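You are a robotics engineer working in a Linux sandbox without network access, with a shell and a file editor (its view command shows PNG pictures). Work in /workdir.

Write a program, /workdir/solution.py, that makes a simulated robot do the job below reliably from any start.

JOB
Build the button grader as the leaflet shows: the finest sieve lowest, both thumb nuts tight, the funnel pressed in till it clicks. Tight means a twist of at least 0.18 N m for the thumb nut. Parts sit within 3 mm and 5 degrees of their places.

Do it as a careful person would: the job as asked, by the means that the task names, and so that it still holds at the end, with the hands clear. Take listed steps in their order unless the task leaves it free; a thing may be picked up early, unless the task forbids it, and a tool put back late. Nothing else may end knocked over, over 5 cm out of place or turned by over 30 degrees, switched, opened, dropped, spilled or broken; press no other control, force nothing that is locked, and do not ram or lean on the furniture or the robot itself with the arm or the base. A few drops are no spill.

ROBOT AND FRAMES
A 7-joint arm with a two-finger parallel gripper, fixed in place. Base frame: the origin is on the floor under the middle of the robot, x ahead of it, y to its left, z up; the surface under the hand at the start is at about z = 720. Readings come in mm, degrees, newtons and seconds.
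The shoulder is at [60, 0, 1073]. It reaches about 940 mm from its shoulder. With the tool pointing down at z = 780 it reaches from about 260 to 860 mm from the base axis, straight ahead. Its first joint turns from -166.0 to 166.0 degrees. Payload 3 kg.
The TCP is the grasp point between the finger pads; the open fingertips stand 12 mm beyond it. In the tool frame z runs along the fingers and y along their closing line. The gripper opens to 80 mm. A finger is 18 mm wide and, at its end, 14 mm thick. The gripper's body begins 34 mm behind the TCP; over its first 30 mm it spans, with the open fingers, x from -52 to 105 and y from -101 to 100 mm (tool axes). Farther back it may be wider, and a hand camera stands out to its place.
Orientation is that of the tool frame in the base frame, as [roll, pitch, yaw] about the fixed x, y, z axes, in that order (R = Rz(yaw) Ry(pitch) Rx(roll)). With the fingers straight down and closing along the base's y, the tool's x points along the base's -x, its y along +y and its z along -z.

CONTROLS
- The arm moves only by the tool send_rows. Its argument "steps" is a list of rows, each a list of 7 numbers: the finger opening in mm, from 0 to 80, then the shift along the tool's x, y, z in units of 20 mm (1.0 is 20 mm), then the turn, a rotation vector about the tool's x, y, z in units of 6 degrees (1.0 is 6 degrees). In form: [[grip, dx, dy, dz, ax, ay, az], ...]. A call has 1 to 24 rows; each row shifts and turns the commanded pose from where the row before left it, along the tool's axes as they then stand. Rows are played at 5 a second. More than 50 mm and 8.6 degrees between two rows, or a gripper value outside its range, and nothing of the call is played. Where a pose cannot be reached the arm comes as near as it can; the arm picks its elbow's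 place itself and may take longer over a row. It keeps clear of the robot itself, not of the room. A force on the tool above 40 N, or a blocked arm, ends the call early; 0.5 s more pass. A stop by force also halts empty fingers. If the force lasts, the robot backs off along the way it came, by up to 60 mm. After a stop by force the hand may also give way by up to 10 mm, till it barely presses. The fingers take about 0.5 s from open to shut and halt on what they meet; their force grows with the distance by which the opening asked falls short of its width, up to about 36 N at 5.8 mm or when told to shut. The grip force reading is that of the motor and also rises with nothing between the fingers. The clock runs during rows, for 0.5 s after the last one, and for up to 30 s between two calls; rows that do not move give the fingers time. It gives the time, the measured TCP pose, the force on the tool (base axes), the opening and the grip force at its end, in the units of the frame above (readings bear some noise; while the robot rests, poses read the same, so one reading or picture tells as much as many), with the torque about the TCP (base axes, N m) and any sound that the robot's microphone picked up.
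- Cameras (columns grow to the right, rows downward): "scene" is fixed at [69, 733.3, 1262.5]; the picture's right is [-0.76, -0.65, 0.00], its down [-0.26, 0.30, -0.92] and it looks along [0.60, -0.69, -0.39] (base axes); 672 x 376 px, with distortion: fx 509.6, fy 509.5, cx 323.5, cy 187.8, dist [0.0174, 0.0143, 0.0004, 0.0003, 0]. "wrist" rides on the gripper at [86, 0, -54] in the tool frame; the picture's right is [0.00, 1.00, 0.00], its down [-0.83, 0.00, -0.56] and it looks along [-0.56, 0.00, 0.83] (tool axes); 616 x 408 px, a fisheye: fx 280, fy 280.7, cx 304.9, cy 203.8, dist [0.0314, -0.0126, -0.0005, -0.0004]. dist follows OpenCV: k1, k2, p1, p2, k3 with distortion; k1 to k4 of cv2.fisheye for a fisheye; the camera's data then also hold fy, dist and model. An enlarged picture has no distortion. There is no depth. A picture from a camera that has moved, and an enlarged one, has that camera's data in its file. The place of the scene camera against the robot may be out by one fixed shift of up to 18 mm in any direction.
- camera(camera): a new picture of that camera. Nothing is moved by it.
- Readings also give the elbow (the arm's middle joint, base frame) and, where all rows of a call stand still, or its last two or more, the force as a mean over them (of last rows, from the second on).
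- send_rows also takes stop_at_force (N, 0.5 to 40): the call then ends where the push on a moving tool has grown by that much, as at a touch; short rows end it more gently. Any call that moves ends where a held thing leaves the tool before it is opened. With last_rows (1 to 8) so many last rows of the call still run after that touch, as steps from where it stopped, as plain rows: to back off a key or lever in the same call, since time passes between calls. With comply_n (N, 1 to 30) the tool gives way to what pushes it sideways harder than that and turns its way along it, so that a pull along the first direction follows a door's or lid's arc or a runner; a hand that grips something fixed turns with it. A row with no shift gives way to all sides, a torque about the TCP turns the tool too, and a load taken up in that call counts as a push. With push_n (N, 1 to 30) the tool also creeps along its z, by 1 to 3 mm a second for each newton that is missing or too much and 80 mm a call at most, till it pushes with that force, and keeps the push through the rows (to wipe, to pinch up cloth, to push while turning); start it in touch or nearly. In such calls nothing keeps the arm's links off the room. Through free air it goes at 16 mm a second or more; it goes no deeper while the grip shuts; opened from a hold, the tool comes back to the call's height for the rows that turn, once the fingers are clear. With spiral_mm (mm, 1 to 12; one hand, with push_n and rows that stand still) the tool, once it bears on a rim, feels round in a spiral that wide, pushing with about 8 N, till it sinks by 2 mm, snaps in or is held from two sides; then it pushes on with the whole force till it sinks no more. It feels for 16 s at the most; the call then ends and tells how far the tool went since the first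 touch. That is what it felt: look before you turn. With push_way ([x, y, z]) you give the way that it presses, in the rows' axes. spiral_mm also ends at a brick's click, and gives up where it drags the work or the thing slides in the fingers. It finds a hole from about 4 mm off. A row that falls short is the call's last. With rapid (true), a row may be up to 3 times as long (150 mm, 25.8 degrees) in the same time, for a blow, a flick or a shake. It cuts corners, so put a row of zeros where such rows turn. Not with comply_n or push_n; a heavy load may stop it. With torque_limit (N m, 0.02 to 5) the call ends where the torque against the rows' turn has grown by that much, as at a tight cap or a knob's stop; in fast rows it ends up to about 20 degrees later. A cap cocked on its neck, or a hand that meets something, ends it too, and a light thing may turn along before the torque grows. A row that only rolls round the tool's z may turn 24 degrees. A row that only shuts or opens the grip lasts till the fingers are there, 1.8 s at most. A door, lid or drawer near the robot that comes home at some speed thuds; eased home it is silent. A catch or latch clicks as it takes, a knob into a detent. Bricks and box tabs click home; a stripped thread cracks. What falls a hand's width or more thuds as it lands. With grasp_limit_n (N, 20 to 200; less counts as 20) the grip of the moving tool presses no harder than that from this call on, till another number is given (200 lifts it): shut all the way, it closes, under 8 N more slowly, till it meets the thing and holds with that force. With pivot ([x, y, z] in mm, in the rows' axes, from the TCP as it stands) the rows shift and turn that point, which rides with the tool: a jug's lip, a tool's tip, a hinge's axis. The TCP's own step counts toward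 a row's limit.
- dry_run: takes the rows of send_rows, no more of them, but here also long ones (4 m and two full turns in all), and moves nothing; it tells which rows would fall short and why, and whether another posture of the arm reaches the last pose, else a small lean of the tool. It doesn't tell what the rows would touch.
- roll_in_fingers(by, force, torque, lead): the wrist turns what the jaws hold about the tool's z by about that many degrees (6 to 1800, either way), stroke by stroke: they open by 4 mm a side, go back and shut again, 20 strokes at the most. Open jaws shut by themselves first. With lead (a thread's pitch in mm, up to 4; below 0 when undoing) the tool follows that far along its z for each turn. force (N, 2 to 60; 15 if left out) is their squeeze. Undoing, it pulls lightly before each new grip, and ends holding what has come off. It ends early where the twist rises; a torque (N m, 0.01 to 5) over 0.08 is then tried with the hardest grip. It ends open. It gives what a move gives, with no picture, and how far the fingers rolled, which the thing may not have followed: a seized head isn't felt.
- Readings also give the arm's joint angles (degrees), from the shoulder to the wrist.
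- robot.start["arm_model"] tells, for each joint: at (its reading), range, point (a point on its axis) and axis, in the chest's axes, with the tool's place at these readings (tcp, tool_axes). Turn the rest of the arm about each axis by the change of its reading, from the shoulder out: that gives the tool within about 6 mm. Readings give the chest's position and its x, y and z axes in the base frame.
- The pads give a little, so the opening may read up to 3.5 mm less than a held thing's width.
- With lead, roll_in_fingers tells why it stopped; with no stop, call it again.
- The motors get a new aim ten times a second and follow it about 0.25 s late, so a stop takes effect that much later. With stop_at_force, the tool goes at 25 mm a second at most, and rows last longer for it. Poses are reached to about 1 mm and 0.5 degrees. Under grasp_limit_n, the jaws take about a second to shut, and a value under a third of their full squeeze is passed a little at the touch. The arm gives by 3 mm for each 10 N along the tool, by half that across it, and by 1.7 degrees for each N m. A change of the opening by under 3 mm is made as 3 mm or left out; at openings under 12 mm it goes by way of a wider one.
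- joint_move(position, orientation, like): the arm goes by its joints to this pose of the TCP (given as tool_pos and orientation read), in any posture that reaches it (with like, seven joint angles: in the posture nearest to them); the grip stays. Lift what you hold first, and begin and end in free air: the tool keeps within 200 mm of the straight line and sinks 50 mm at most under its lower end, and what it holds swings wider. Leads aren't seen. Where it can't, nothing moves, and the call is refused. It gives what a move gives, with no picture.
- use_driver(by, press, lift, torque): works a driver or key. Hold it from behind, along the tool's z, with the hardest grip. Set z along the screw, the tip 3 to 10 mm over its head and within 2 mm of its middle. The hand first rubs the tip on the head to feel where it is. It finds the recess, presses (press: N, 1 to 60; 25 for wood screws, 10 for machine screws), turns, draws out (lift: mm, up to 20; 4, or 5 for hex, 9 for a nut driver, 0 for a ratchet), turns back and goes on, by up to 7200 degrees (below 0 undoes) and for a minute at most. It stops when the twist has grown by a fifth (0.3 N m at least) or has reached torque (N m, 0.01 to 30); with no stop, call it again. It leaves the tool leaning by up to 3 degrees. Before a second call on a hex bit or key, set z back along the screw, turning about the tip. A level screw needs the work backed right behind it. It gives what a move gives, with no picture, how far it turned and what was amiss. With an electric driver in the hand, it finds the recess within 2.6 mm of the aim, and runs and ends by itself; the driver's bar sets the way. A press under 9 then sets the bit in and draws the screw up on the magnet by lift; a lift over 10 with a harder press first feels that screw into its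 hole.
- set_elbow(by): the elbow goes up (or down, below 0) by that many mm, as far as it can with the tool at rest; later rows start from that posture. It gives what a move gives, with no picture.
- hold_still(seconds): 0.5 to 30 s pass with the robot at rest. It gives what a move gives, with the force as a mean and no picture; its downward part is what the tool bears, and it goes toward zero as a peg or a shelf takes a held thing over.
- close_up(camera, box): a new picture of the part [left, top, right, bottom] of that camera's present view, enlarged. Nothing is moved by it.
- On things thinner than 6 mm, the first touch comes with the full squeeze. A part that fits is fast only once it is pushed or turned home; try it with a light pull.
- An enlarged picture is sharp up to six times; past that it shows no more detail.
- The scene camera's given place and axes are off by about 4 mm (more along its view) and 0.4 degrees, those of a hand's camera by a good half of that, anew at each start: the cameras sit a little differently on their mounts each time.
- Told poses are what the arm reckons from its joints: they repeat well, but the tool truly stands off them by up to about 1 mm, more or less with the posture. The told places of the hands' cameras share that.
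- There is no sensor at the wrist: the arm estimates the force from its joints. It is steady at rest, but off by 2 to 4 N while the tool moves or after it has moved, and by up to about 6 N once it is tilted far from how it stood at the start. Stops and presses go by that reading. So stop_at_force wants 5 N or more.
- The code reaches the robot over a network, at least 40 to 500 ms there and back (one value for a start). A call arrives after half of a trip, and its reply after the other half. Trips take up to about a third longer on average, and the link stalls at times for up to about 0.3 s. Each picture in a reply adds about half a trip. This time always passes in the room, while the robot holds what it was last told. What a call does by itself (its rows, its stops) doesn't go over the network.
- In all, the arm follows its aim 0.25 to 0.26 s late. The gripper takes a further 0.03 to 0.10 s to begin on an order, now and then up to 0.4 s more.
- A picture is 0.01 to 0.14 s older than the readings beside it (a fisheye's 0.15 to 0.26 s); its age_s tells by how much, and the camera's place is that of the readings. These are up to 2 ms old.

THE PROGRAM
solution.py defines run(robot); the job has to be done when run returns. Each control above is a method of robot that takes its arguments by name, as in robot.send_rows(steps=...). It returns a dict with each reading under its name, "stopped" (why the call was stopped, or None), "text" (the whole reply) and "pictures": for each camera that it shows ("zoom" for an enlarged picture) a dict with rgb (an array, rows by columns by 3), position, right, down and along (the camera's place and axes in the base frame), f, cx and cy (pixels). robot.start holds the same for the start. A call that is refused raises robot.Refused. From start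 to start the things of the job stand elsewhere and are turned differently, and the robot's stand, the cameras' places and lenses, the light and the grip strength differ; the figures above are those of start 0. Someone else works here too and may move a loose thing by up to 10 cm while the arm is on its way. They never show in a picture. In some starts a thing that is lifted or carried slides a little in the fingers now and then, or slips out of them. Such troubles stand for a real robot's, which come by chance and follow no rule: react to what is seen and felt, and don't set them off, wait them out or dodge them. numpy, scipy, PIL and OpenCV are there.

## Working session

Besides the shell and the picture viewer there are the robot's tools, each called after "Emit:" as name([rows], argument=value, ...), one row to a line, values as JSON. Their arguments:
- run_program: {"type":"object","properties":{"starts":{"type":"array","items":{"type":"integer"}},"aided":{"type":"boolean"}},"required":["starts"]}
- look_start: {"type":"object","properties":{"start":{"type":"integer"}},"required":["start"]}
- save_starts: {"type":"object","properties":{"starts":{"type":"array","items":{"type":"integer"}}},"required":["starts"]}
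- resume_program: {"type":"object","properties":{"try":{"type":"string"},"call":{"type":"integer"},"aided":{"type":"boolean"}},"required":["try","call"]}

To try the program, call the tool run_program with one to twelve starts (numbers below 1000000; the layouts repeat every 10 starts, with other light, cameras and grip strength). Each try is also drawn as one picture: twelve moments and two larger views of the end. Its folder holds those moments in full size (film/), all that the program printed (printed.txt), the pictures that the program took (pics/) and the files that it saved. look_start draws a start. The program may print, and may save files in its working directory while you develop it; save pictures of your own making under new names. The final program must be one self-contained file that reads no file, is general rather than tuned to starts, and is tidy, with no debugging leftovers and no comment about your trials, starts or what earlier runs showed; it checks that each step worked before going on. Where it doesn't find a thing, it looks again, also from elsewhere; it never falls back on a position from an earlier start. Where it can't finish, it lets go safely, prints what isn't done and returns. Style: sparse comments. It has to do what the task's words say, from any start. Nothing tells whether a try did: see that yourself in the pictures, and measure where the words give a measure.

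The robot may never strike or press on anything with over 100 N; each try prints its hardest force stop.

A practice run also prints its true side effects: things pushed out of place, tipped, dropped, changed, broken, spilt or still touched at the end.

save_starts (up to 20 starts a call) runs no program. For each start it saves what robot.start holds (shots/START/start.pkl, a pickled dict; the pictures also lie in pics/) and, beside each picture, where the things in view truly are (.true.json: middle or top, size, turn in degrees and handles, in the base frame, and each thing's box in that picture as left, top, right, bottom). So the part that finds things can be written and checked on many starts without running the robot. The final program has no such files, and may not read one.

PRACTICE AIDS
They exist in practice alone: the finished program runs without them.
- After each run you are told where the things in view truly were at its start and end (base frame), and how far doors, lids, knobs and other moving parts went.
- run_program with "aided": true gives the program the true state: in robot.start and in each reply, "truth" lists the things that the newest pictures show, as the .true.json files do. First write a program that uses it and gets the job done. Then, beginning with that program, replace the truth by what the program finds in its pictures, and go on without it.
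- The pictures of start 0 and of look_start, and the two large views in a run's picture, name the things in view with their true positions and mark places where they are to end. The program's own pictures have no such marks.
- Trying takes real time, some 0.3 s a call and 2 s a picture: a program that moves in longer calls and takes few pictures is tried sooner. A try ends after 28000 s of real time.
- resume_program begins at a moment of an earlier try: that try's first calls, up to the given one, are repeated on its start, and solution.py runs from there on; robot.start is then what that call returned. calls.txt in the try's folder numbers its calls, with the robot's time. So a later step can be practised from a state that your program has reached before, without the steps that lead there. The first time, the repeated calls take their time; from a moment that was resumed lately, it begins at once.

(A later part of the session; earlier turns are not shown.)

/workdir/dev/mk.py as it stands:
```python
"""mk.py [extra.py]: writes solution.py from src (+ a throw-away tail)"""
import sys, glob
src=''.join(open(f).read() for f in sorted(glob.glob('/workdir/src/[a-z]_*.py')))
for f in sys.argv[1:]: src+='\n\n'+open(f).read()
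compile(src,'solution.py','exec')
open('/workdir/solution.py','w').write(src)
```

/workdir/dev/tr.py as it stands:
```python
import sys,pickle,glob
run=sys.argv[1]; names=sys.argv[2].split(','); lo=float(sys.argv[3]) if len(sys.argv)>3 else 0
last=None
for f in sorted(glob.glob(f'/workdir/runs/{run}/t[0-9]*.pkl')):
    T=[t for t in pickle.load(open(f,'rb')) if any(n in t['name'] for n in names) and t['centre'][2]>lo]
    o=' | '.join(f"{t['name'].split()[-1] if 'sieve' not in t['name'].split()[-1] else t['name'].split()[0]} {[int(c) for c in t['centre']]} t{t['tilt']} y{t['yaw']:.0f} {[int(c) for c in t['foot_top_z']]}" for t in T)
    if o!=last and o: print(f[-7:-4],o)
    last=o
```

```bash
cd /workdir; python dev/tr.py 033_start82 nut,funnel | cut -c1-200 | awk '!s[substr($0,5)]++' | head -24; grep -n "^PRINT\|^take\|^set_aside\|^LOCATED" runs/033_start82/log.txt | cut -c1-120 | head -50; grep -n -B3 -A1 "stopped in row.*force on the tool passed\|40 N" runs/033_start86/log.txt | cut -c1-330 | head
```

```text
000 nut [605, 474, 727] t0 y134 [720, 734] | nut [596, 57, 727] t0 y-74 [720, 734] | funnel [668, 51, 741] t0 y2 [720, 763]
016 nut [605, 474, 727] t0 y134 [720, 734] | nut [596, 57, 727] t0 y-74 [720, 734] | funnel [636, -18, 782] t0 y-92 [760, 804]
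018 nut [605, 474, 727] t0 y134 [720, 734] | nut [596, 57, 727] t0 y-74 [720, 734] | funnel [636, -19, 741] t0 y-92 [720, 763]
044 nut [605, 474, 727] t0 y134 [720, 734] | nut [665, -51, 732] t20 y15 [719, 745] | funnel [651, -46, 742] t65 y-80 [696, 787]
110 nut [605, 474, 727] t0 y134 [720, 734] | nut [660, 8, 781] t118 y-159 [762, 800] | funnel [660, 6, 781] t0 y39 [760, 803]
112 nut [605, 474, 727] t0 y134 [720, 734] | nut [660, 8, 741] t119 y-159 [722, 760] | funnel [661, 7, 741] t0 y39 [720, 763]
315 nut [646, 92, 935] t1 y100 [927, 942] | nut [660, 8, 741] t119 y-159 [722, 760] | funnel [661, 7, 741] t0 y39 [720, 763]
317 nut [645, 92, 894] t0 y73 [887, 901] | nut [660, 8, 741] t119 y-159 [722, 760] | funnel [661, 7, 741] t0 y39 [720, 763]
23:take funnel {'to_seat': False}
37:set_aside 
54:take catch pan {'to_seat': True}
66:PRINT catch pan: it is not where it was
106:LOCATED funnel ([635.4, -19.0, 741.5], 0) 33s
107:take second thumb nut {'to_seat': False}
123:set_aside 
127:PRINT catch pan: it slipped out of the fingers
165:LOCATED first thumb nut ([604.4, 473.6, 727.1], 1) 16s
207:LOCATED second thumb nut None 164s
216:LOCATED funnel ([650.4, -45.9, 742.3], 65) 56s
217:take funnel {'to_seat': False}
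229:set_aside 
280:LOCATED funnel ([659.8, 6.9, 741.6], 0) 49s
319:LOCATED second thumb nut None 198s
320:take catch pan {'to_seat': True}
356:take blue sieve {'to_seat': True}
387:take green sieve {'to_seat': True}
420:take yellow sieve {'to_seat': True}
437:PRINT yellow sieve: it slipped out of the fingers
470:LOCATED yellow sieve ([699.5, -89.9, 734.1], 0) 17s
516:LOCATED second thumb nut None 168s
517:take yellow sieve {'to_seat': True}
548:take orange sieve {'to_seat': True}
581:take red sieve {'to_seat': True}
610:take sieve lid {'to_seat': True}
627:PRINT sieve lid: it slipped out of the fingers
659:LOCATED sieve lid ([774.5, 453.0, 737.3], 0) 25s
691:LOCATED second thumb nut None 118s
692:take sieve lid {'to_seat': True}
726:take clamp bar {'to_seat': False}
741:set_aside 
769:take clamp bar {'to_seat': True}
802:take first thumb nut {'to_seat': True}
844:PRINT second thumb nut: it is nowhere to be seen
899:LOCATED second thumb nut None 134s
900:PRINT second thumb nut: it is nowhere to be seen
954:LOCATED second thumb nut None 117s
955:PRINT second thumb nut: it is nowhere to be seen
1009:LOCATED second thumb nut None 117s
1010:PRINT second thumb nut: it is nowhere to be seen
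1072:LOCATED second thumb nut None 109s
1073:PRINT second thumb nut: it is nowhere to be seen
1133:LOCATED second thumb nut None 107s
1134:PRINT second thumb nut: it is nowhere to be seen
1185:LOCATED second thumb nut None 119s
1186:PRINT second thumb nut: it is nowhere to be seen
1240:LOCATED second thumb nut None 116s
1241:PRINT second thumb nut: it is nowhere to be seen
1242:PRINT giving up at: second thumb nut
502-press_home 
503-    988.5 send_rows 8 {'push_n': 14} [556.0, 427.9, 922.6] [-179.4, -0.1, -159.0] F [-3.0, -4.9, 14.9] w 57.1 29.2 
504-    990.8 send_rows 8 {'push_n': 18} [555.9, 428.1, 922.3] [-179.4, -0.1, -159.0] F [-4.2, -6.0, 18.5] w 57.1 29.4 
505:    992.8 send_rows 8 {'push_n': 22} [556.0, 427.6, 921.8] [-179.4, 0.0, -159.0] F [-1.5, -3.3, 1.6] w 57.3 29.3 ['heard: snap', 'stopped in row 7: the force on the tool passed its limit at 40 N (the readings are from after the stop); the commanded pose is now the measured one']
506-    994.0 send_rows 2 {} [556.2, 427.6, 920.9] [-179.4, 0.0, -159.0] F [0.4, -0.8, 0.4] w 70.1 0.0 
```

```bash
cd /workdir && diff -rq src src_v033; python dev/mk.py && wc -l solution.py && python -c "import ast;ast.parse(open('solution.py').read())" && grep -n "open(\|truth\|pickle\|imwrite\|np.save" solution.py | head; ls runs | tail -5
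```

```text
1396 solution.py
033_start85
033_start86
033_start87
033_start88
033_start89
```

```bash
cd /workdir && cat src/f_job.py
```

```text
# ---------------------------------------------------------------- the job

HOVER = 60.0
SNUG, TIGHT = 0.2, 0.3
APPROACH = {"ring": 20, "lid": 20, "bar": 40, "nut": 19, "funnel": 25}
OVER_NUT = Pose(UP * 16.5, pointing_down(0))


class Job:
    def __init__(self, robot):
        self.arm = Arm(robot)
        self.bench = Bench(self.arm)
        self.held = self.holding = self.last_taken = None
        self.nut_heights, self.tight, self.spots_tried = dict.fromkeys(NUTS, THREAD_LENGTH), set(), []

    def sight(self, name, expected, spread, pivot=(0, 0, 0)):
        """Measures a part near where it is expected; None where it isn't there."""
        kind, views = kind_of(name), [self.arm.look()]
        views += self.arm.zoom(views[0], expected.points(UP * SHAPES[kind].height), 2 * SHAPES[kind].radius + 35)
        least = 0.45 if kind == "bar" else 0.3
        score, pose = fit(views, kind, expected, spread, pivot)
        if score < least + 0.25:
            wider = fit(views, kind, expected, 3 * np.array(spread), pivot)
            if wider[0] > max(score, least) + 0.1:
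                return wider[1]
        return pose if score > least else None

    def holds(self):
        return self.held is not None and self.arm.width > 1.5

    def take(self, name, to_seat):
        arm, bench, kind = self.arm, self.bench, kind_of(name)
        for attempt in range(3):
            room, planned = bench.room_now(without=name), bench.loose[name]
            grip = choose_grip(bench, name, room, to_seat)[1]
            spare, place = best_turn(room, kind, planned, grip.taking, grip.opening)
            if spare < -2:
                raise Failed("there is no room for the hand")
            closing = (place @ grip.holding).R[:, 1]
            back = unit(UP - closing[2] * closing)
            arm.grip(grip.opening)
            bench.travel((place @ grip.taking).shifted(back * HOVER), careful=spare < 12)
            toppled = 2 * (place.tilt > 3)
            place = self.sight(name, place, (3, 3, toppled, toppled, toppled, 2 * (kind == "bar")))
            if place is None:
                raise Failed("it is not where it was")
            bench.loose[name] = place
            if np.linalg.norm(place.p - planned.p) < max(4, spare - 4):
                break
        tool, self.last_taken = place @ grip.taking, name
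        arm.move(tool.shifted(back * HOVER), tolerance=1.0, pace=10)
        if arm.feel(tool) > 3.5:
            raise Failed("the hand met something on its way down")
        arm.grip(0)
        if abs(arm.width - HANDLING[kind].width) > 3:
            arm.grip(grip.opening)
            raise Failed("the fingers missed it")
        self.held, self.holding = name, grip.holding
        del bench.loose[name]
        arm.rise(HOVER)
        if headroom(room, kind, place) < 5:
            arm.move(arm.pose.shifted(15 * unit(flat(place.p - bench.base.p))), pace=8)

    def measure_hold(self):
        """Finds how the part really sits in the fingers; False where it can't be made out."""
        if not self.holds():
            raise Failed("it slipped out of the fingers")
        play = HANDLING[kind_of(self.held)].play
        pose = self.sight(self.held, self.arm.pose @ self.holding.inverse(), play, self.holding.points(UP * 6))
        if pose is not None:
            self.holding = pose.inverse() @ self.arm.pose
        return pose is not None

    def carry_over(self, place, height, room, exact):
        """Brings the held part level and centred over a place; returns the tool's pose for setting it down."""
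        arm, kind = self.arm, kind_of(self.held)
        for attempt in range(2):
            spare, turned = best_turn(room, kind, place, stance(kind, self.holding))
            planned = turned @ stance(kind, self.holding)
            self.bench.travel(planned.shifted(UP * (height + 15)), underside(kind, self.holding), spare < 12)
            if not self.measure_hold() and exact:
                raise Failed("it can't be made out in the fingers")
            tool = turned @ stance(kind, self.holding)
            if room.clearance(tool.p[None], tool.R[None], HANDLING[kind].opening)[0] > min(spare - 4, 3):
                break
        else:
            if exact:
                raise Failed("it has slid too far in the fingers")
        arm.move(tool.shifted(UP * height), tolerance=0.6)
        return tool

    def let_go(self):
        self.arm.grip(HANDLING[kind_of(self.held)].opening)
        self.held = None
        self.bench.note_release()
        self.arm.rise(HOVER)

    def set_aside(self):
        name = self.held
        while True:
            spot = choose_spot(self.bench, name, stance(kind_of(name), self.holding), self.spots_tried)
            self.spots_tried.append(spot)
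            tool = self.carry_over(spot, 25, self.bench.room_now(), exact=False)
            if self.arm.feel(tool, beyond=4) < 3.5 or len(self.spots_tried) > 3:
                break
            self.arm.rise(HOVER)
        self.spots_tried.clear()
        lying = self.arm.pose @ self.holding.inverse()
        self.bench.loose[name] = upright(lying.p, 0, lying.yaw)
        self.let_go()

    def lower_onto_seat(self):
        arm, bench, height = self.arm, self.bench, APPROACH[kind_of(self.held)]
        seat = bench.seat(self.held).shifted(UP * self.nut_heights.get(self.held, 0))
        for attempt in range(3):
            tool = self.carry_over(seat, height, bench.room(bench.loose), exact=True)
            if arm.feel(tool, beyond=4, slack=2.5) > 2.5:
                arm.call("send_rows", steps=[[0] * 7] * 4, push_n=8, spiral_mm=3)
                arm.feel(tool, beyond=4, slack=2.5)
            if arm.pose.p[2] - tool.p[2] < 2.5:
                return
            arm.rise(height)
        raise Failed("it does not go onto its seat")

    def press_home(self, clicks):
        for force in (14, 18, 22, 26, 30, 30):
            if self.arm.clicks == clicks:
                self.arm.call("send_rows", steps=[[0] * 7] * 8, push_n=force)
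        if self.arm.clicks == clicks:
            raise Failed("it does not click")

    def turn_nut(self, name, by, torque):
        """Turns a nut down its rod; True where it takes that torque."""
        arm = self.arm
        if self.held is None:
            place = self.bench.seat(name).p + UP * self.nut_heights[name] + OVER_NUT.p
            arm.move(Pose(place, pointing_down(arm.pose.yaw)), tolerance=1.0, pace=15)
        stopped = arm.call("roll_in_fingers", by=by, force=20, torque=torque, lead=THREAD_LEAD)
        arm.opening, self.held = arm.width, None
        self.nut_heights[name] = max(self.nut_heights[name] - THREAD_LEAD * arm.state.get("fingers rolled", 0) / 360, 0)
        return "torque" in (stopped or "")

    def run_down(self, name):
        """Screws a nut down to the bar and no farther: one nut alone would tip it."""
        for half in range(2):
            if self.turn_nut(name, 180 * THREAD_LENGTH / THREAD_LEAD, SNUG):
                break
        self.arm.rise(HOVER)

    def tighten(self):
        """Turns the nuts by turns until both take the torque, and the one done first still does."""
        arm, bench, streak = self.arm, self.bench, 0
        for name in NUTS[::-1] * 14:
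            place = best_turn(bench.room({}), "nut", bench.seat(name), OVER_NUT)[1]
            arm.grip(HANDLING["nut"].opening + 5)
            bench.travel((place @ OVER_NUT).shifted(UP * 45))
            # Near their limit the fingers may slip on a tight nut, which then still takes the lesser torque.
            firm = self.turn_nut(name, 200, SNUG) and (
                name in self.tight or self.turn_nut(name, 90, TIGHT) or self.turn_nut(name, 200, SNUG))
            self.tight, streak = (self.tight | {name}, streak + 1) if firm else (self.tight - {name}, 0)
            arm.rise(45)
            if streak == 3:
                return
        raise Failed("the nuts do not get tight")

    def install(self, name):
        bench = self.bench
        if name in bench.seated:
            return
        if name not in bench.loose:
            raise Failed("it is nowhere to be seen")
        self.bring_in(name)
        self.take(name, to_seat=True)
        clicks = self.arm.clicks
        self.lower_onto_seat()
        if name == "funnel":
            self.press_home(clicks)
            bench.seated[name] = bench.seat(name)
            self.let_go()
            return
        if name in NUTS:
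            self.run_down(name)
        else:
            self.let_go()
        pose = self.sight(name, bench.seat(name), (1.5, 1.5, 2.5, 2.5, 2.5, 1 * (name == "clamp bar")))
        if pose is None or not bench.on_seat(name, pose):
            raise Failed("it does not sit as it should")
        bench.seated[name] = bench.seat(name)

    def bring_in(self, current):
        """Moves parts that can't be taken squarely where they lie, before the growing stack shuts them in."""
        bench = self.bench
        for name in [name for name in ORDER if name in bench.loose]:
            then = bench.room_then(name)
            square = choose_grip(bench, name, then, True)[0]
            if square >= ENOUGH_ROOM:
                continue
            now, later = (choose_grip(bench, name, room, False)[0] for room in (bench.room_now(without=name), then))
            if now > square + 1 if name == current else now > max(later + 2, ENOUGH_ROOM):
                self.take(name, to_seat=False)
                self.set_aside()

    def clear_hand(self):
        if self.arm.pose.p[2] < TABLE + ROD_TOP + HOVER:
            self.arm.rise(HOVER)
        if self.holds():
            self.set_aside()
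        elif self.held:
            self.held = None
            self.bench.note_release()

    def retire(self):
        """Leaves the hand empty and clear; a part that can't be carried off is lowered where it is."""
        with suppress(Failed):
            self.clear_hand()
        with suppress(Failed):
            if self.holds():
                self.arm.feel(Pose(flat(self.arm.pose.p) + UP * TABLE, self.arm.pose.R))
                self.let_go()

    def pick_up_fallen(self, views):
        """Stands one part that has fallen badly on a free spot; False where there is none."""
        bench = self.bench
        handled = NUTS if self.last_taken in NUTS else (self.last_taken,)
        doubtful = [name for name in ORDER if name not in bench.seated and (name in handled or name not in bench.loose)]
        for name in sorted(doubtful, key=lambda name: name not in handled):
            pose = bench.locate(name, views)
            if pose is None:
                continue
            if name == bench.next_part() and name != "funnel" and bench.on_seat(name, pose):
                bench.seated[name] = bench.seat(name)
            elif pose.tilt < max(3, 100 / SHAPES[kind_of(name)].radius) and pose.p[2] < TABLE + 2.5:
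                bench.loose[name] = upright(pose.p, 0, pose.yaw)
            else:
                bench.loose[name] = pose
                self.take(name, to_seat=False)
                self.set_aside()
                return True
        return False

    def recover(self):
        """Empties the hand and finds out anew where everything is."""
        bench = self.bench
        self.clear_hand()
        if not bench.seated and not (bench.base and bench.measure_base(bench.base)):
            bench.find_base()
        for attempt in range(4):
            if bench.hull is None or not self.pick_up_fallen(bench.search()):
                return

    def persist(self, title, step):
        for attempt in range(8):
            try:
                if attempt:
                    self.recover()
                return step()
            except Failed as trouble:
                print(f"{title}: {trouble}")
        raise Failed(f"giving up at: {title}")

    def build(self):
        self.persist("survey", self.bench.survey)
        for name in ORDER:
            self.persist(name, partial(self.install, name))
            if name == NUTS[-1]:
                self.persist("tightening", self.tighten)


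def run(robot):
    job = Job(robot)
    try:
        job.build()
    except Failed as trouble:
        print(trouble)
        job.retire()
    left = [f"fit the {name}" for name in ORDER if name not in job.bench.seated]
    left += [f"tighten the {name}" for name in NUTS if name not in job.tight]
    print("Not done: " + ", ".join(left) if left else "The grader is built.")
```

Emit:
run_program(starts=[100,101,102,103,104,105,106,107,108,109], aided=false)

```text
start 100: the program ran to its end; ended at 1354 s after 470 calls; force stops 0; side effects: none; picture: runs/034_start100/film.png
truly, at the start (base frame, mm): catch pan middle [799.0, 272.0, 734.0], turned -90.0 degrees; blue sieve middle [566.0, -15.0, 734.0], turned 178.0 degrees; green sieve middle [498.0, 150.0, 734.0], turned -178.0 degrees; yellow sieve middle [765.0, -236.0, 734.0], turned 99.0 degrees; orange sieve middle [589.0, 264.0, 734.0], turned -88.0 degrees; red sieve middle [693.0, -58.0, 734.0], turned -159.0 degrees; sieve lid middle [700.0, 393.0, 737.0], turned 105.0 degrees; clamp bar middle [820.0, 114.0, 725.0], turned -89.0 degrees; thumb nut middle [811.0, -72.0, 727.0], turned -84.0 degrees; thumb nut middle [625.0, 168.0, 727.0], turned 87.0 degrees; funnel middle [486.0, -185.0, 741.0], turned 29.0 degrees
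truly, at the end (base frame, mm): catch pan middle [695.0, 110.0, 746.0], turned -6.0 degrees; blue sieve middle [695.0, 110.0, 768.0], turned 118.0 degrees; green sieve middle [695.0, 110.0, 790.0], turned 103.0 degrees; yellow sieve middle [695.0, 110.0, 812.0], turned 51.0 degrees; orange sieve middle [695.0, 111.0, 834.0], turned 178.0 degrees; red sieve middle [694.0, 111.0, 856.0], turned -160.0 degrees; sieve lid middle [694.0, 110.0, 881.0], turned 83.0 degrees; clamp bar middle [695.0, 110.0, 881.0], turned -90.0 degrees; thumb nut middle [695.0, 178.0, 893.0], turned -124.0 degrees; thumb nut middle [695.0, 42.0, 893.0], turned 56.0 degrees; funnel middle [694.0, 110.0, 906.0], turned 63.0 degrees; leaflet middle [986.0, 50.0, 853.0], turned -93.0 degrees
truly, parts that move: top chest drawer slides from 0 (shut) to 313 (open) mm: 0 at the start, 0 to 0 on the way, 0 at the end
The grader is built.

start 101: the program ran to its end; ended at 1203 s after 478 calls; force stops 0; side effects: none; picture: runs/034_start101/film.png
truly, at the start (base frame, mm): catch pan middle [540.0, -238.0, 734.0], turned -58.0 degrees; blue sieve middle [559.0, -445.0, 734.0], turned -40.0 degrees; green sieve middle [461.0, 73.0, 734.0], turned -127.0 degrees; yellow sieve middle [712.0, -529.0, 734.0], turned 73.0 degrees; orange sieve middle [465.0, -97.0, 734.0], turned -98.0 degrees; red sieve middle [687.0, -396.0, 734.0], turned -93.0 degrees; sieve lid middle [655.0, 42.0, 737.0], turned -106.0 degrees; clamp bar middle [788.0, -223.0, 725.0], turned 95.0 degrees; thumb nut middle [666.0, -55.0, 727.0], turned 5.0 degrees; thumb nut middle [742.0, -82.0, 727.0], turned -66.0 degrees; funnel middle [500.0, -578.0, 741.0], turned -78.0 degrees; button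 back middle [610.0, 205.0, 744.0], turned -90.0 degrees; button centre middle [610.0, 145.0, 725.0], turned -90.0 degrees
truly, at the end (base frame, mm): catch pan middle [645.0, -240.0, 746.0], turned -91.0 degrees; blue sieve middle [645.0, -240.0, 768.0], turned -59.0 degrees; green sieve middle [645.0, -240.0, 790.0], turned 164.0 degrees; yellow sieve middle [645.0, -240.0, 812.0], turned 72.0 degrees; orange sieve middle [645.0, -240.0, 834.0], turned -142.0 degrees; red sieve middle [645.0, -240.0, 856.0], turned -155.0 degrees; sieve lid middle [645.0, -240.0, 881.0], turned -133.0 degrees; clamp bar middle [646.0, -241.0, 881.0], turned 90.0 degrees; thumb nut middle [645.0, -308.0, 892.0], turned -51.0 degrees; thumb nut middle [645.0, -172.0, 894.0], turned -66.0 degrees; funnel middle [645.0, -240.0, 906.0], turned -48.0 degrees; leaflet middle [946.0, -221.0, 853.0], turned -91.0 degrees
truly, parts that move: top chest drawer slides from 0 (shut) to 313 (open) mm: 0 at the start, 0 to 0 on the way, 0 at the end
second thumb nut: it slipped out of the fingers
The grader is built.

start 102: the program ran to its end; ended at 1060 s after 435 calls; force stops 0; side effects: none; picture: runs/034_start102/film.png
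truly, at the start (base frame, mm): catch pan middle [743.0, 315.0, 734.0], turned -84.0 degrees; blue sieve middle [524.0, -73.0, 734.0], turned 53.0 degrees; green sieve middle [422.0, 373.0, 734.0], turned 116.0 degrees; yellow sieve middle [698.0, -112.0, 734.0], turned -130.0 degrees; orange sieve middle [610.0, 378.0, 734.0], turned -64.0 degrees; red sieve middle [525.0, 151.0, 734.0], turned -105.0 degrees; sieve lid middle [775.0, 452.0, 737.0], turned -104.0 degrees; clamp bar middle [768.0, 154.0, 725.0], turned -85.0 degrees; thumb nut middle [605.0, 474.0, 727.0], turned 134.0 degrees; thumb nut middle [596.0, 56.0, 727.0], turned -74.0 degrees; funnel middle [668.0, 51.0, 741.0], turned 2.0 degrees
truly, at the end (base frame, mm): catch pan middle [645.0, 160.0, 746.0], turned 82.0 degrees; blue sieve middle [645.0, 160.0, 768.0], turned 2.0 degrees; green sieve middle [645.0, 161.0, 790.0], turned 9.0 degrees; yellow sieve middle [645.0, 161.0, 812.0], turned 172.0 degrees; orange sieve middle [645.0, 161.0, 834.0], turned -165.0 degrees; red sieve middle [645.0, 161.0, 856.0], turned -144.0 degrees; sieve lid middle [645.0, 160.0, 881.0], turned -122.0 degrees; clamp bar middle [645.0, 160.0, 881.0], turned -90.0 degrees; thumb nut middle [645.0, 228.0, 893.0], turned 40.0 degrees; thumb nut middle [645.0, 92.0, 893.0], turned 7.0 degrees; funnel middle [645.0, 160.0, 906.0], turned -48.0 degrees; leaflet middle [928.0, 108.0, 853.0], turned -92.0 degrees
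The grader is built.

start 103: the program ran to its end; ended at 1042 s after 417 calls; force stops 1, the hardest at 40 N; side effects: none; picture: runs/034_start103/film.png
truly, at the start (base frame, mm): catch pan middle [750.0, 273.0, 734.0], turned -90.0 degrees; blue sieve middle [463.0, -10.0, 734.0], turned 47.0 degrees; green sieve middle [445.0, 290.0, 734.0], turned 96.0 degrees; yellow sieve middle [782.0, -175.0, 734.0], turned -91.0 degrees; orange sieve middle [553.0, 149.0, 734.0], turned -90.0 degrees; red sieve middle [741.0, -41.0, 734.0], turned 119.0 degrees; sieve lid middle [763.0, 383.0, 737.0], turned 88.0 degrees; clamp bar middle [824.0, 130.0, 725.0], turned -89.0 degrees; thumb nut middle [552.0, 238.0, 727.0], turned 32.0 degrees; thumb nut middle [569.0, 47.0, 727.0], turned 73.0 degrees; funnel middle [645.0, -191.0, 741.0], turned -85.0 degrees
truly, at the end (base frame, mm): catch pan middle [696.0, 109.0, 746.0], turned -131.0 degrees; blue sieve middle [696.0, 109.0, 768.0], turned -9.0 degrees; green sieve middle [696.0, 109.0, 790.0], turned -1.0 degrees; yellow sieve middle [696.0, 110.0, 812.0], turned -146.0 degrees; orange sieve middle [697.0, 110.0, 834.0], turned -175.0 degrees; red sieve middle [697.0, 109.0, 856.0], turned -177.0 degrees; sieve lid middle [696.0, 109.0, 881.0], turned 70.0 degrees; clamp bar middle [696.0, 109.0, 882.0], turned 90.0 degrees; thumb nut middle [695.0, 42.0, 894.0], turned -16.0 degrees; thumb nut middle [695.0, 178.0, 894.0], turned 53.0 degrees; funnel middle [696.0, 109.0, 906.0], turned -57.0 degrees; leaflet middle [998.0, 104.0, 853.0], turned -90.0 degrees
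catch pan: it is not where it was
The grader is built.

start 104: the program ran to its end; ended at 987 s after 419 calls; force stops 0; side effects: none; picture: runs/034_start104/film.png
truly, at the start (base frame, mm): catch pan middle [230.0, 718.0, 734.0], turned 179.0 degrees; blue sieve middle [458.0, 745.0, 734.0], turned 4.0 degrees; green sieve middle [88.0, 597.0, 734.0], turned -93.0 degrees; yellow sieve middle [682.0, 484.0, 734.0], turned -121.0 degrees; orange sieve middle [206.0, 528.0, 734.0], turned -5.0 degrees; red sieve middle [622.0, 636.0, 734.0], turned -48.0 degrees; sieve lid middle [97.0, 764.0, 737.0], turned 28.0 degrees; clamp bar middle [362.0, 478.0, 725.0], turned 125.0 degrees; thumb nut middle [263.0, 804.0, 727.0], turned -142.0 degrees; thumb nut middle [501.0, 624.0, 727.0], turned 121.0 degrees; funnel middle [558.0, 504.0, 741.0], turned -170.0 degrees
truly, at the end (base frame, mm): catch pan middle [390.0, 645.0, 746.0], turned 165.0 degrees; blue sieve middle [390.0, 645.0, 768.0], turned -135.0 degrees; green sieve middle [390.0, 645.0, 790.0], turned -152.0 degrees; yellow sieve middle [390.0, 645.0, 812.0], turned -130.0 degrees; orange sieve middle [390.0, 645.0, 834.0], turned -50.0 degrees; red sieve middle [390.0, 645.0, 856.0], turned 21.0 degrees; sieve lid middle [390.0, 645.0, 881.0], turned 3.0 degrees; clamp bar middle [391.0, 644.0, 882.0], turned 0.0 degrees; thumb nut middle [458.0, 645.0, 894.0], turned 167.0 degrees; thumb nut middle [322.0, 645.0, 894.0], turned 114.0 degrees; funnel middle [390.0, 645.0, 906.0], turned -152.0 degrees; leaflet middle [390.0, 941.0, 853.0], turned 0.0 degrees
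The grader is built.

start 105: the program ran to its end; ended at 1224 s after 418 calls; force stops 0; side effects: none; picture: runs/034_start105/film.png
truly, at the start (base frame, mm): catch pan middle [560.0, 443.0, 734.0], turned 30.0 degrees; blue sieve middle [570.0, 143.0, 734.0], turned 15.0 degrees; green sieve middle [324.0, 446.0, 734.0], turned -104.0 degrees; yellow sieve middle [884.0, 129.0, 734.0], turned -73.0 degrees; orange sieve middle [487.0, 268.0, 734.0], turned 8.0 degrees; red sieve middle [758.0, 227.0, 734.0], turned -20.0 degrees; sieve lid middle [528.0, 589.0, 737.0], turned -133.0 degrees; clamp bar middle [737.0, 412.0, 725.0], turned -48.0 degrees; thumb nut middle [384.0, 350.0, 727.0], turned -128.0 degrees; thumb nut middle [696.0, 131.0, 727.0], turned 21.0 degrees; funnel middle [733.0, -62.0, 741.0], turned 122.0 degrees
truly, at the end (base frame, mm): catch pan middle [662.0, 321.0, 746.0], turned 21.0 degrees; blue sieve middle [662.0, 321.0, 768.0], turned -16.0 degrees; green sieve middle [661.0, 322.0, 790.0], turned -177.0 degrees; yellow sieve middle [661.0, 322.0, 812.0], turned -52.0 degrees; orange sieve middle [661.0, 322.0, 834.0], turned -40.0 degrees; red sieve middle [661.0, 321.0, 856.0], turned -44.0 degrees; sieve lid middle [660.0, 321.0, 881.0], turned -156.0 degrees; clamp bar middle [661.0, 322.0, 881.0], turned 135.0 degrees; thumb nut middle [709.0, 274.0, 893.0], turned 145.0 degrees; thumb nut middle [613.0, 370.0, 893.0], turned -100.0 degrees; funnel middle [660.0, 321.0, 906.0], turned 157.0 degrees; leaflet middle [844.0, 534.0, 853.0], turned -44.0 degrees
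The grader is built.

start 106: the program ran to its end; ended at 1131 s after 481 calls; force stops 0; side effects: none; picture: runs/034_start106/film.png
truly, at the start (base frame, mm): catch pan middle [484.0, 589.0, 734.0], turned -42.0 degrees; blue sieve middle [478.0, 259.0, 734.0], turned 125.0 degrees; green sieve middle [241.0, 556.0, 734.0], turned -122.0 degrees; yellow sieve middle [866.0, 272.0, 734.0], turned 120.0 degrees; orange sieve middle [380.0, 477.0, 734.0], turned -142.0 degrees; red sieve middle [735.0, 310.0, 734.0], turned 48.0 degrees; sieve lid middle [429.0, 720.0, 737.0], turned 60.0 degrees; clamp bar middle [646.0, 527.0, 725.0], turned -47.0 degrees; thumb nut middle [393.0, 351.0, 727.0], turned 32.0 degrees; thumb nut middle [470.0, 406.0, 727.0], turned 77.0 degrees; funnel middle [757.0, 152.0, 741.0], turned -160.0 degrees
truly, at the end (base frame, mm): catch pan middle [555.0, 426.0, 746.0], turned -111.0 degrees; blue sieve middle [555.0, 427.0, 768.0], turned 83.0 degrees; green sieve middle [555.0, 427.0, 790.0], turned 152.0 degrees; yellow sieve middle [555.0, 427.0, 812.0], turned 147.0 degrees; orange sieve middle [555.0, 427.0, 834.0], turned 147.0 degrees; red sieve middle [555.0, 427.0, 856.0], turned 25.0 degrees; sieve lid middle [555.0, 427.0, 881.0], turned 36.0 degrees; clamp bar middle [555.0, 427.0, 881.0], turned 135.0 degrees; thumb nut middle [603.0, 380.0, 893.0], turned 3.0 degrees; thumb nut middle [507.0, 476.0, 893.0], turned -51.0 degrees; funnel middle [555.0, 427.0, 906.0], turned -131.0 degrees; leaflet middle [810.0, 580.0, 853.0], turned -44.0 degrees
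truly, parts that move: top chest drawer slides from 0 (shut) to 313 (open) mm: 0 at the start, 0 to 0 on the way, 0 at the end
catch pan: it is not where it was
The grader is built.

start 107: the program ran to its end; ended at 1504 s after 497 calls; force stops 0; side effects: none; picture: runs/034_start107/film.png
truly, at the start (base frame, mm): catch pan middle [503.0, 466.0, 734.0], turned -38.0 degrees; blue sieve middle [695.0, 193.0, 734.0], turned -56.0 degrees; green sieve middle [341.0, 456.0, 734.0], turned -144.0 degrees; yellow sieve middle [854.0, 175.0, 734.0], turned -48.0 degrees; orange sieve middle [455.0, 264.0, 734.0], turned 108.0 degrees; red sieve middle [772.0, 343.0, 734.0], turned 47.0 degrees; sieve lid middle [439.0, 604.0, 737.0], turned -38.0 degrees; clamp bar middle [654.0, 510.0, 725.0], turned -25.0 degrees; thumb nut middle [582.0, 627.0, 727.0], turned -72.0 degrees; thumb nut middle [560.0, 217.0, 727.0], turned -15.0 degrees; funnel middle [736.0, 87.0, 741.0], turned -133.0 degrees
truly, at the end (base frame, mm): catch pan middle [626.0, 357.0, 746.0], turned -98.0 degrees; blue sieve middle [626.0, 357.0, 768.0], turned -87.0 degrees; green sieve middle [626.0, 357.0, 790.0], turned 146.0 degrees; yellow sieve middle [626.0, 358.0, 812.0], turned -75.0 degrees; orange sieve middle [625.0, 357.0, 834.0], turned 60.0 degrees; red sieve middle [625.0, 357.0, 856.0], turned -6.0 degrees; sieve lid middle [626.0, 357.0, 881.0], turned -62.0 degrees; clamp bar middle [626.0, 358.0, 881.0], turned -45.0 degrees; thumb nut middle [578.0, 405.0, 893.0], turned -154.0 degrees; thumb nut middle [674.0, 309.0, 893.0], turned -36.0 degrees; funnel middle [626.0, 357.0, 906.0], turned -109.0 degrees; leaflet middle [863.0, 538.0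, 853.0], turned -44.0 degrees
truly, parts that move: top chest drawer slides from 0 (shut) to 313 (open) mm: 0 at the start, 0 to 0 on the way, 0 at the end
catch pan: it is not where it was
second thumb nut: it slipped out of the fingers
The grader is built.

start 108: the program ran to its end; ended at 998 s after 407 calls; force stops 0; side effects: none; picture: runs/034_start108/film.png
truly, at the start (base frame, mm): catch pan middle [119.0, 734.0, 734.0], turned 9.0 degrees; blue sieve middle [265.0, 542.0, 734.0], turned -21.0 degrees; green sieve middle [8.0, 559.0, 734.0], turned -76.0 degrees; yellow sieve middle [633.0, 462.0, 734.0], turned -98.0 degrees; orange sieve middle [138.0, 609.0, 734.0], turned 1.0 degrees; red sieve middle [483.0, 662.0, 734.0], turned -9.0 degrees; sieve lid middle [-9.0, 741.0, 737.0], turned -96.0 degrees; clamp bar middle [298.0, 764.0, 725.0], turned -8.0 degrees; thumb nut middle [100.0, 487.0, 727.0], turned 16.0 degrees; thumb nut middle [384.0, 538.0, 727.0], turned -177.0 degrees; funnel middle [389.0, 384.0, 741.0], turned 105.0 degrees
truly, at the end (base frame, mm): catch pan middle [291.0, 646.0, 746.0], turned 103.0 degrees; blue sieve middle [290.0, 645.0, 768.0], turned -61.0 degrees; green sieve middle [290.0, 645.0, 790.0], turned -142.0 degrees; yellow sieve middle [290.0, 645.0, 812.0], turned -108.0 degrees; orange sieve middle [291.0, 646.0, 834.0], turned -47.0 degrees; red sieve middle [291.0, 646.0, 856.0], turned -27.0 degrees; sieve lid middle [291.0, 646.0, 881.0], turned -121.0 degrees; clamp bar middle [290.0, 645.0, 881.0], turned 1.0 degrees; thumb nut middle [358.0, 645.0, 894.0], turned -35.0 degrees; thumb nut middle [222.0, 645.0, 892.0], turned -146.0 degrees; funnel middle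 [291.0, 646.0, 906.0], turned 125.0 degrees; leaflet middle [318.0, 941.0, 853.0], turned -2.0 degrees
The grader is built.

start 109: the program ran to its end; ended at 1085 s after 404 calls; force stops 0; side effects: none; picture: runs/034_start109/film.png
truly, at the start (base frame, mm): catch pan middle [590.0, 201.0, 734.0], turned -85.0 degrees; blue sieve middle [596.0, 73.0, 734.0], turned -128.0 degrees; green sieve middle [529.0, 489.0, 734.0], turned 20.0 degrees; yellow sieve middle [791.0, -117.0, 734.0], turned -76.0 degrees; orange sieve middle [638.0, 354.0, 734.0], turned 12.0 degrees; red sieve middle [747.0, 72.0, 734.0], turned 131.0 degrees; sieve lid middle [738.0, 505.0, 737.0], turned -79.0 degrees; clamp bar middle [799.0, 257.0, 725.0], turned 111.0 degrees; thumb nut middle [843.0, 104.0, 727.0], turned 95.0 degrees; thumb nut middle [693.0, -63.0, 727.0], turned -53.0 degrees; funnel middle [448.0, -23.0, 741.0], turned -66.0 degrees
truly, at the end (base frame, mm): catch pan middle [695.0, 210.0, 746.0], turned -152.0 degrees; blue sieve middle [695.0, 210.0, 768.0], turned 166.0 degrees; green sieve middle [696.0, 209.0, 790.0], turned -86.0 degrees; yellow sieve middle [696.0, 209.0, 812.0], turned -134.0 degrees; orange sieve middle [695.0, 209.0, 834.0], turned -87.0 degrees; red sieve middle [695.0, 208.0, 856.0], turned -173.0 degrees; sieve lid middle [695.0, 208.0, 881.0], turned -96.0 degrees; clamp bar middle [695.0, 209.0, 882.0], turned 90.0 degrees; thumb nut middle [695.0, 278.0, 894.0], turned 82.0 degrees; thumb nut middle [695.0, 142.0, 894.0], turned -66.0 degrees; funnel middle [695.0, 208.0, 906.0], turned -43.0 degrees; leaflet middle [988.0, 134.0, 853.0], turned -92.0 degrees
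truly, parts that move: top chest drawer slides from 0 (shut) to 313 (open) mm: 0 at the start, 0 to 0 on the way, 0 at the end
The grader is built.
```

View /workdir/runs/034_start107/film.png

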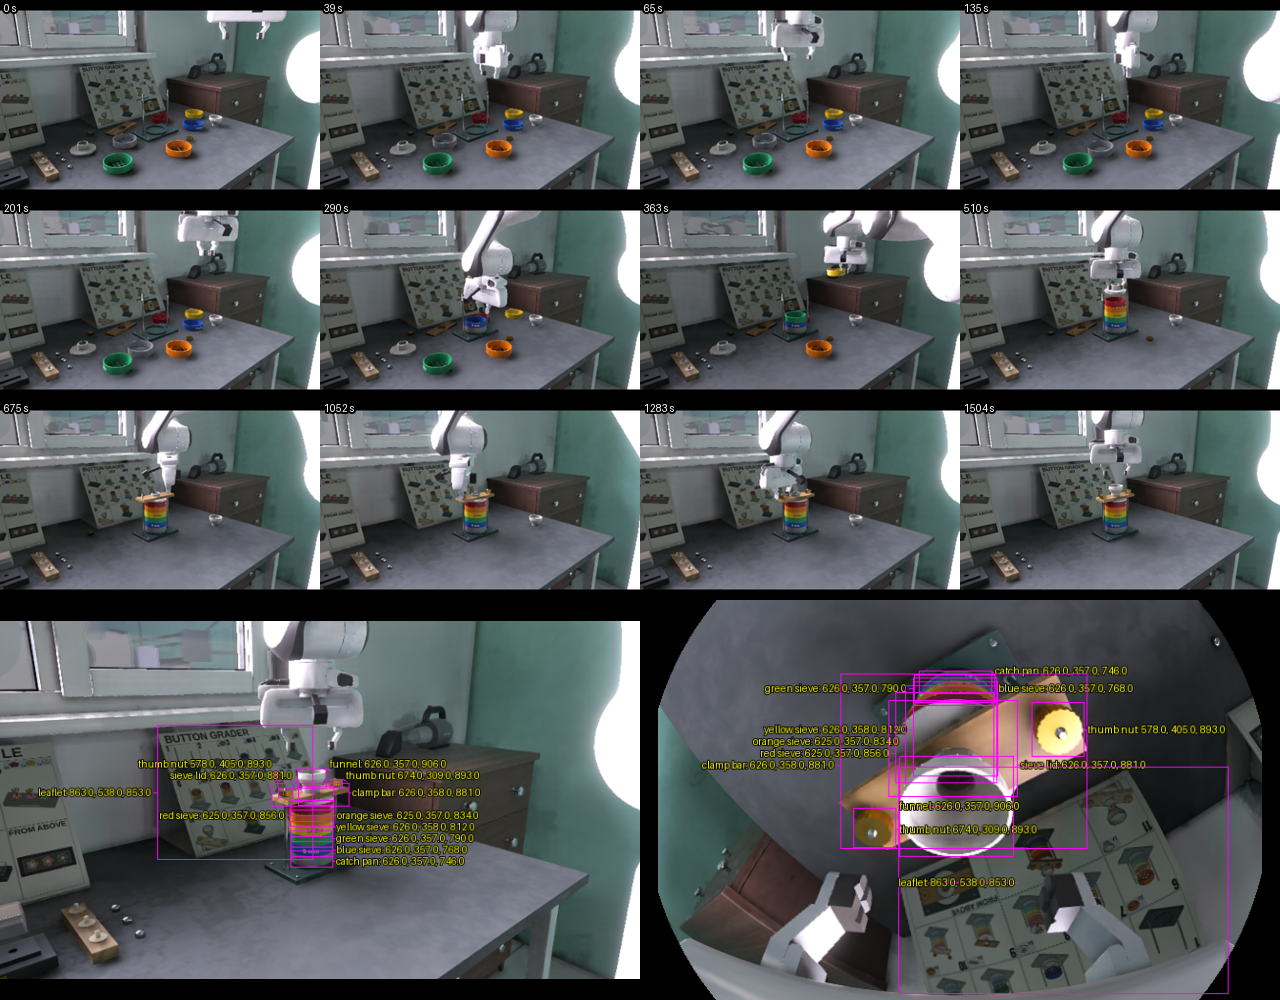

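```bash
cd /workdir && ls runs/034_start103 runs/034_start103/film | head -40; tail -32 runs/034_start103/calls.txt | cut -c1-220
```

```text
runs/034_start103:
calls.txt
film
film.png
pics
printed.txt
solution.py

runs/034_start103/film:
00_0s.png
01_23s.png
02_65s.png
03_122s.png
04_158s.png
05_217s.png
06_285s.png
07_353s.png
08_440s.png
09_549s.png
10_883s.png
11_1042s.png
386 983.1 s roll_in_fingers
387 984.4 s send_rows
388 985.6 s send_rows
389 988.5 s send_rows
390 989.8 s send_rows
391 1002.4 s roll_in_fingers
392 1003.6 s send_rows
393 1005.1 s send_rows
394 1008.3 s send_rows
395 1010.0 s send_rows
396 1011.1 s joint_move
397 1012.3 s hold_still
398 1012.5 s camera
399 1012.8 s close_up
400 1014.2 s send_rows
401 1017.3 s send_rows
402 1018.6 s send_rows
403 1020.1 s send_rows
404 1022.4 s send_rows
405 1025.9 s send_rows
406 1026.8 s send_rows
407 1028.0 s joint_move
408 1029.2 s hold_still
409 1029.4 s camera
410 1029.7 s close_up
411 1030.9 s send_rows
412 1031.8 s send_rows
413 1033.9 s send_rows
414 1036.2 s send_rows
415 1038.5 s send_rows
416 1039.8 s send_rows
417 1041.4 s send_rows
```

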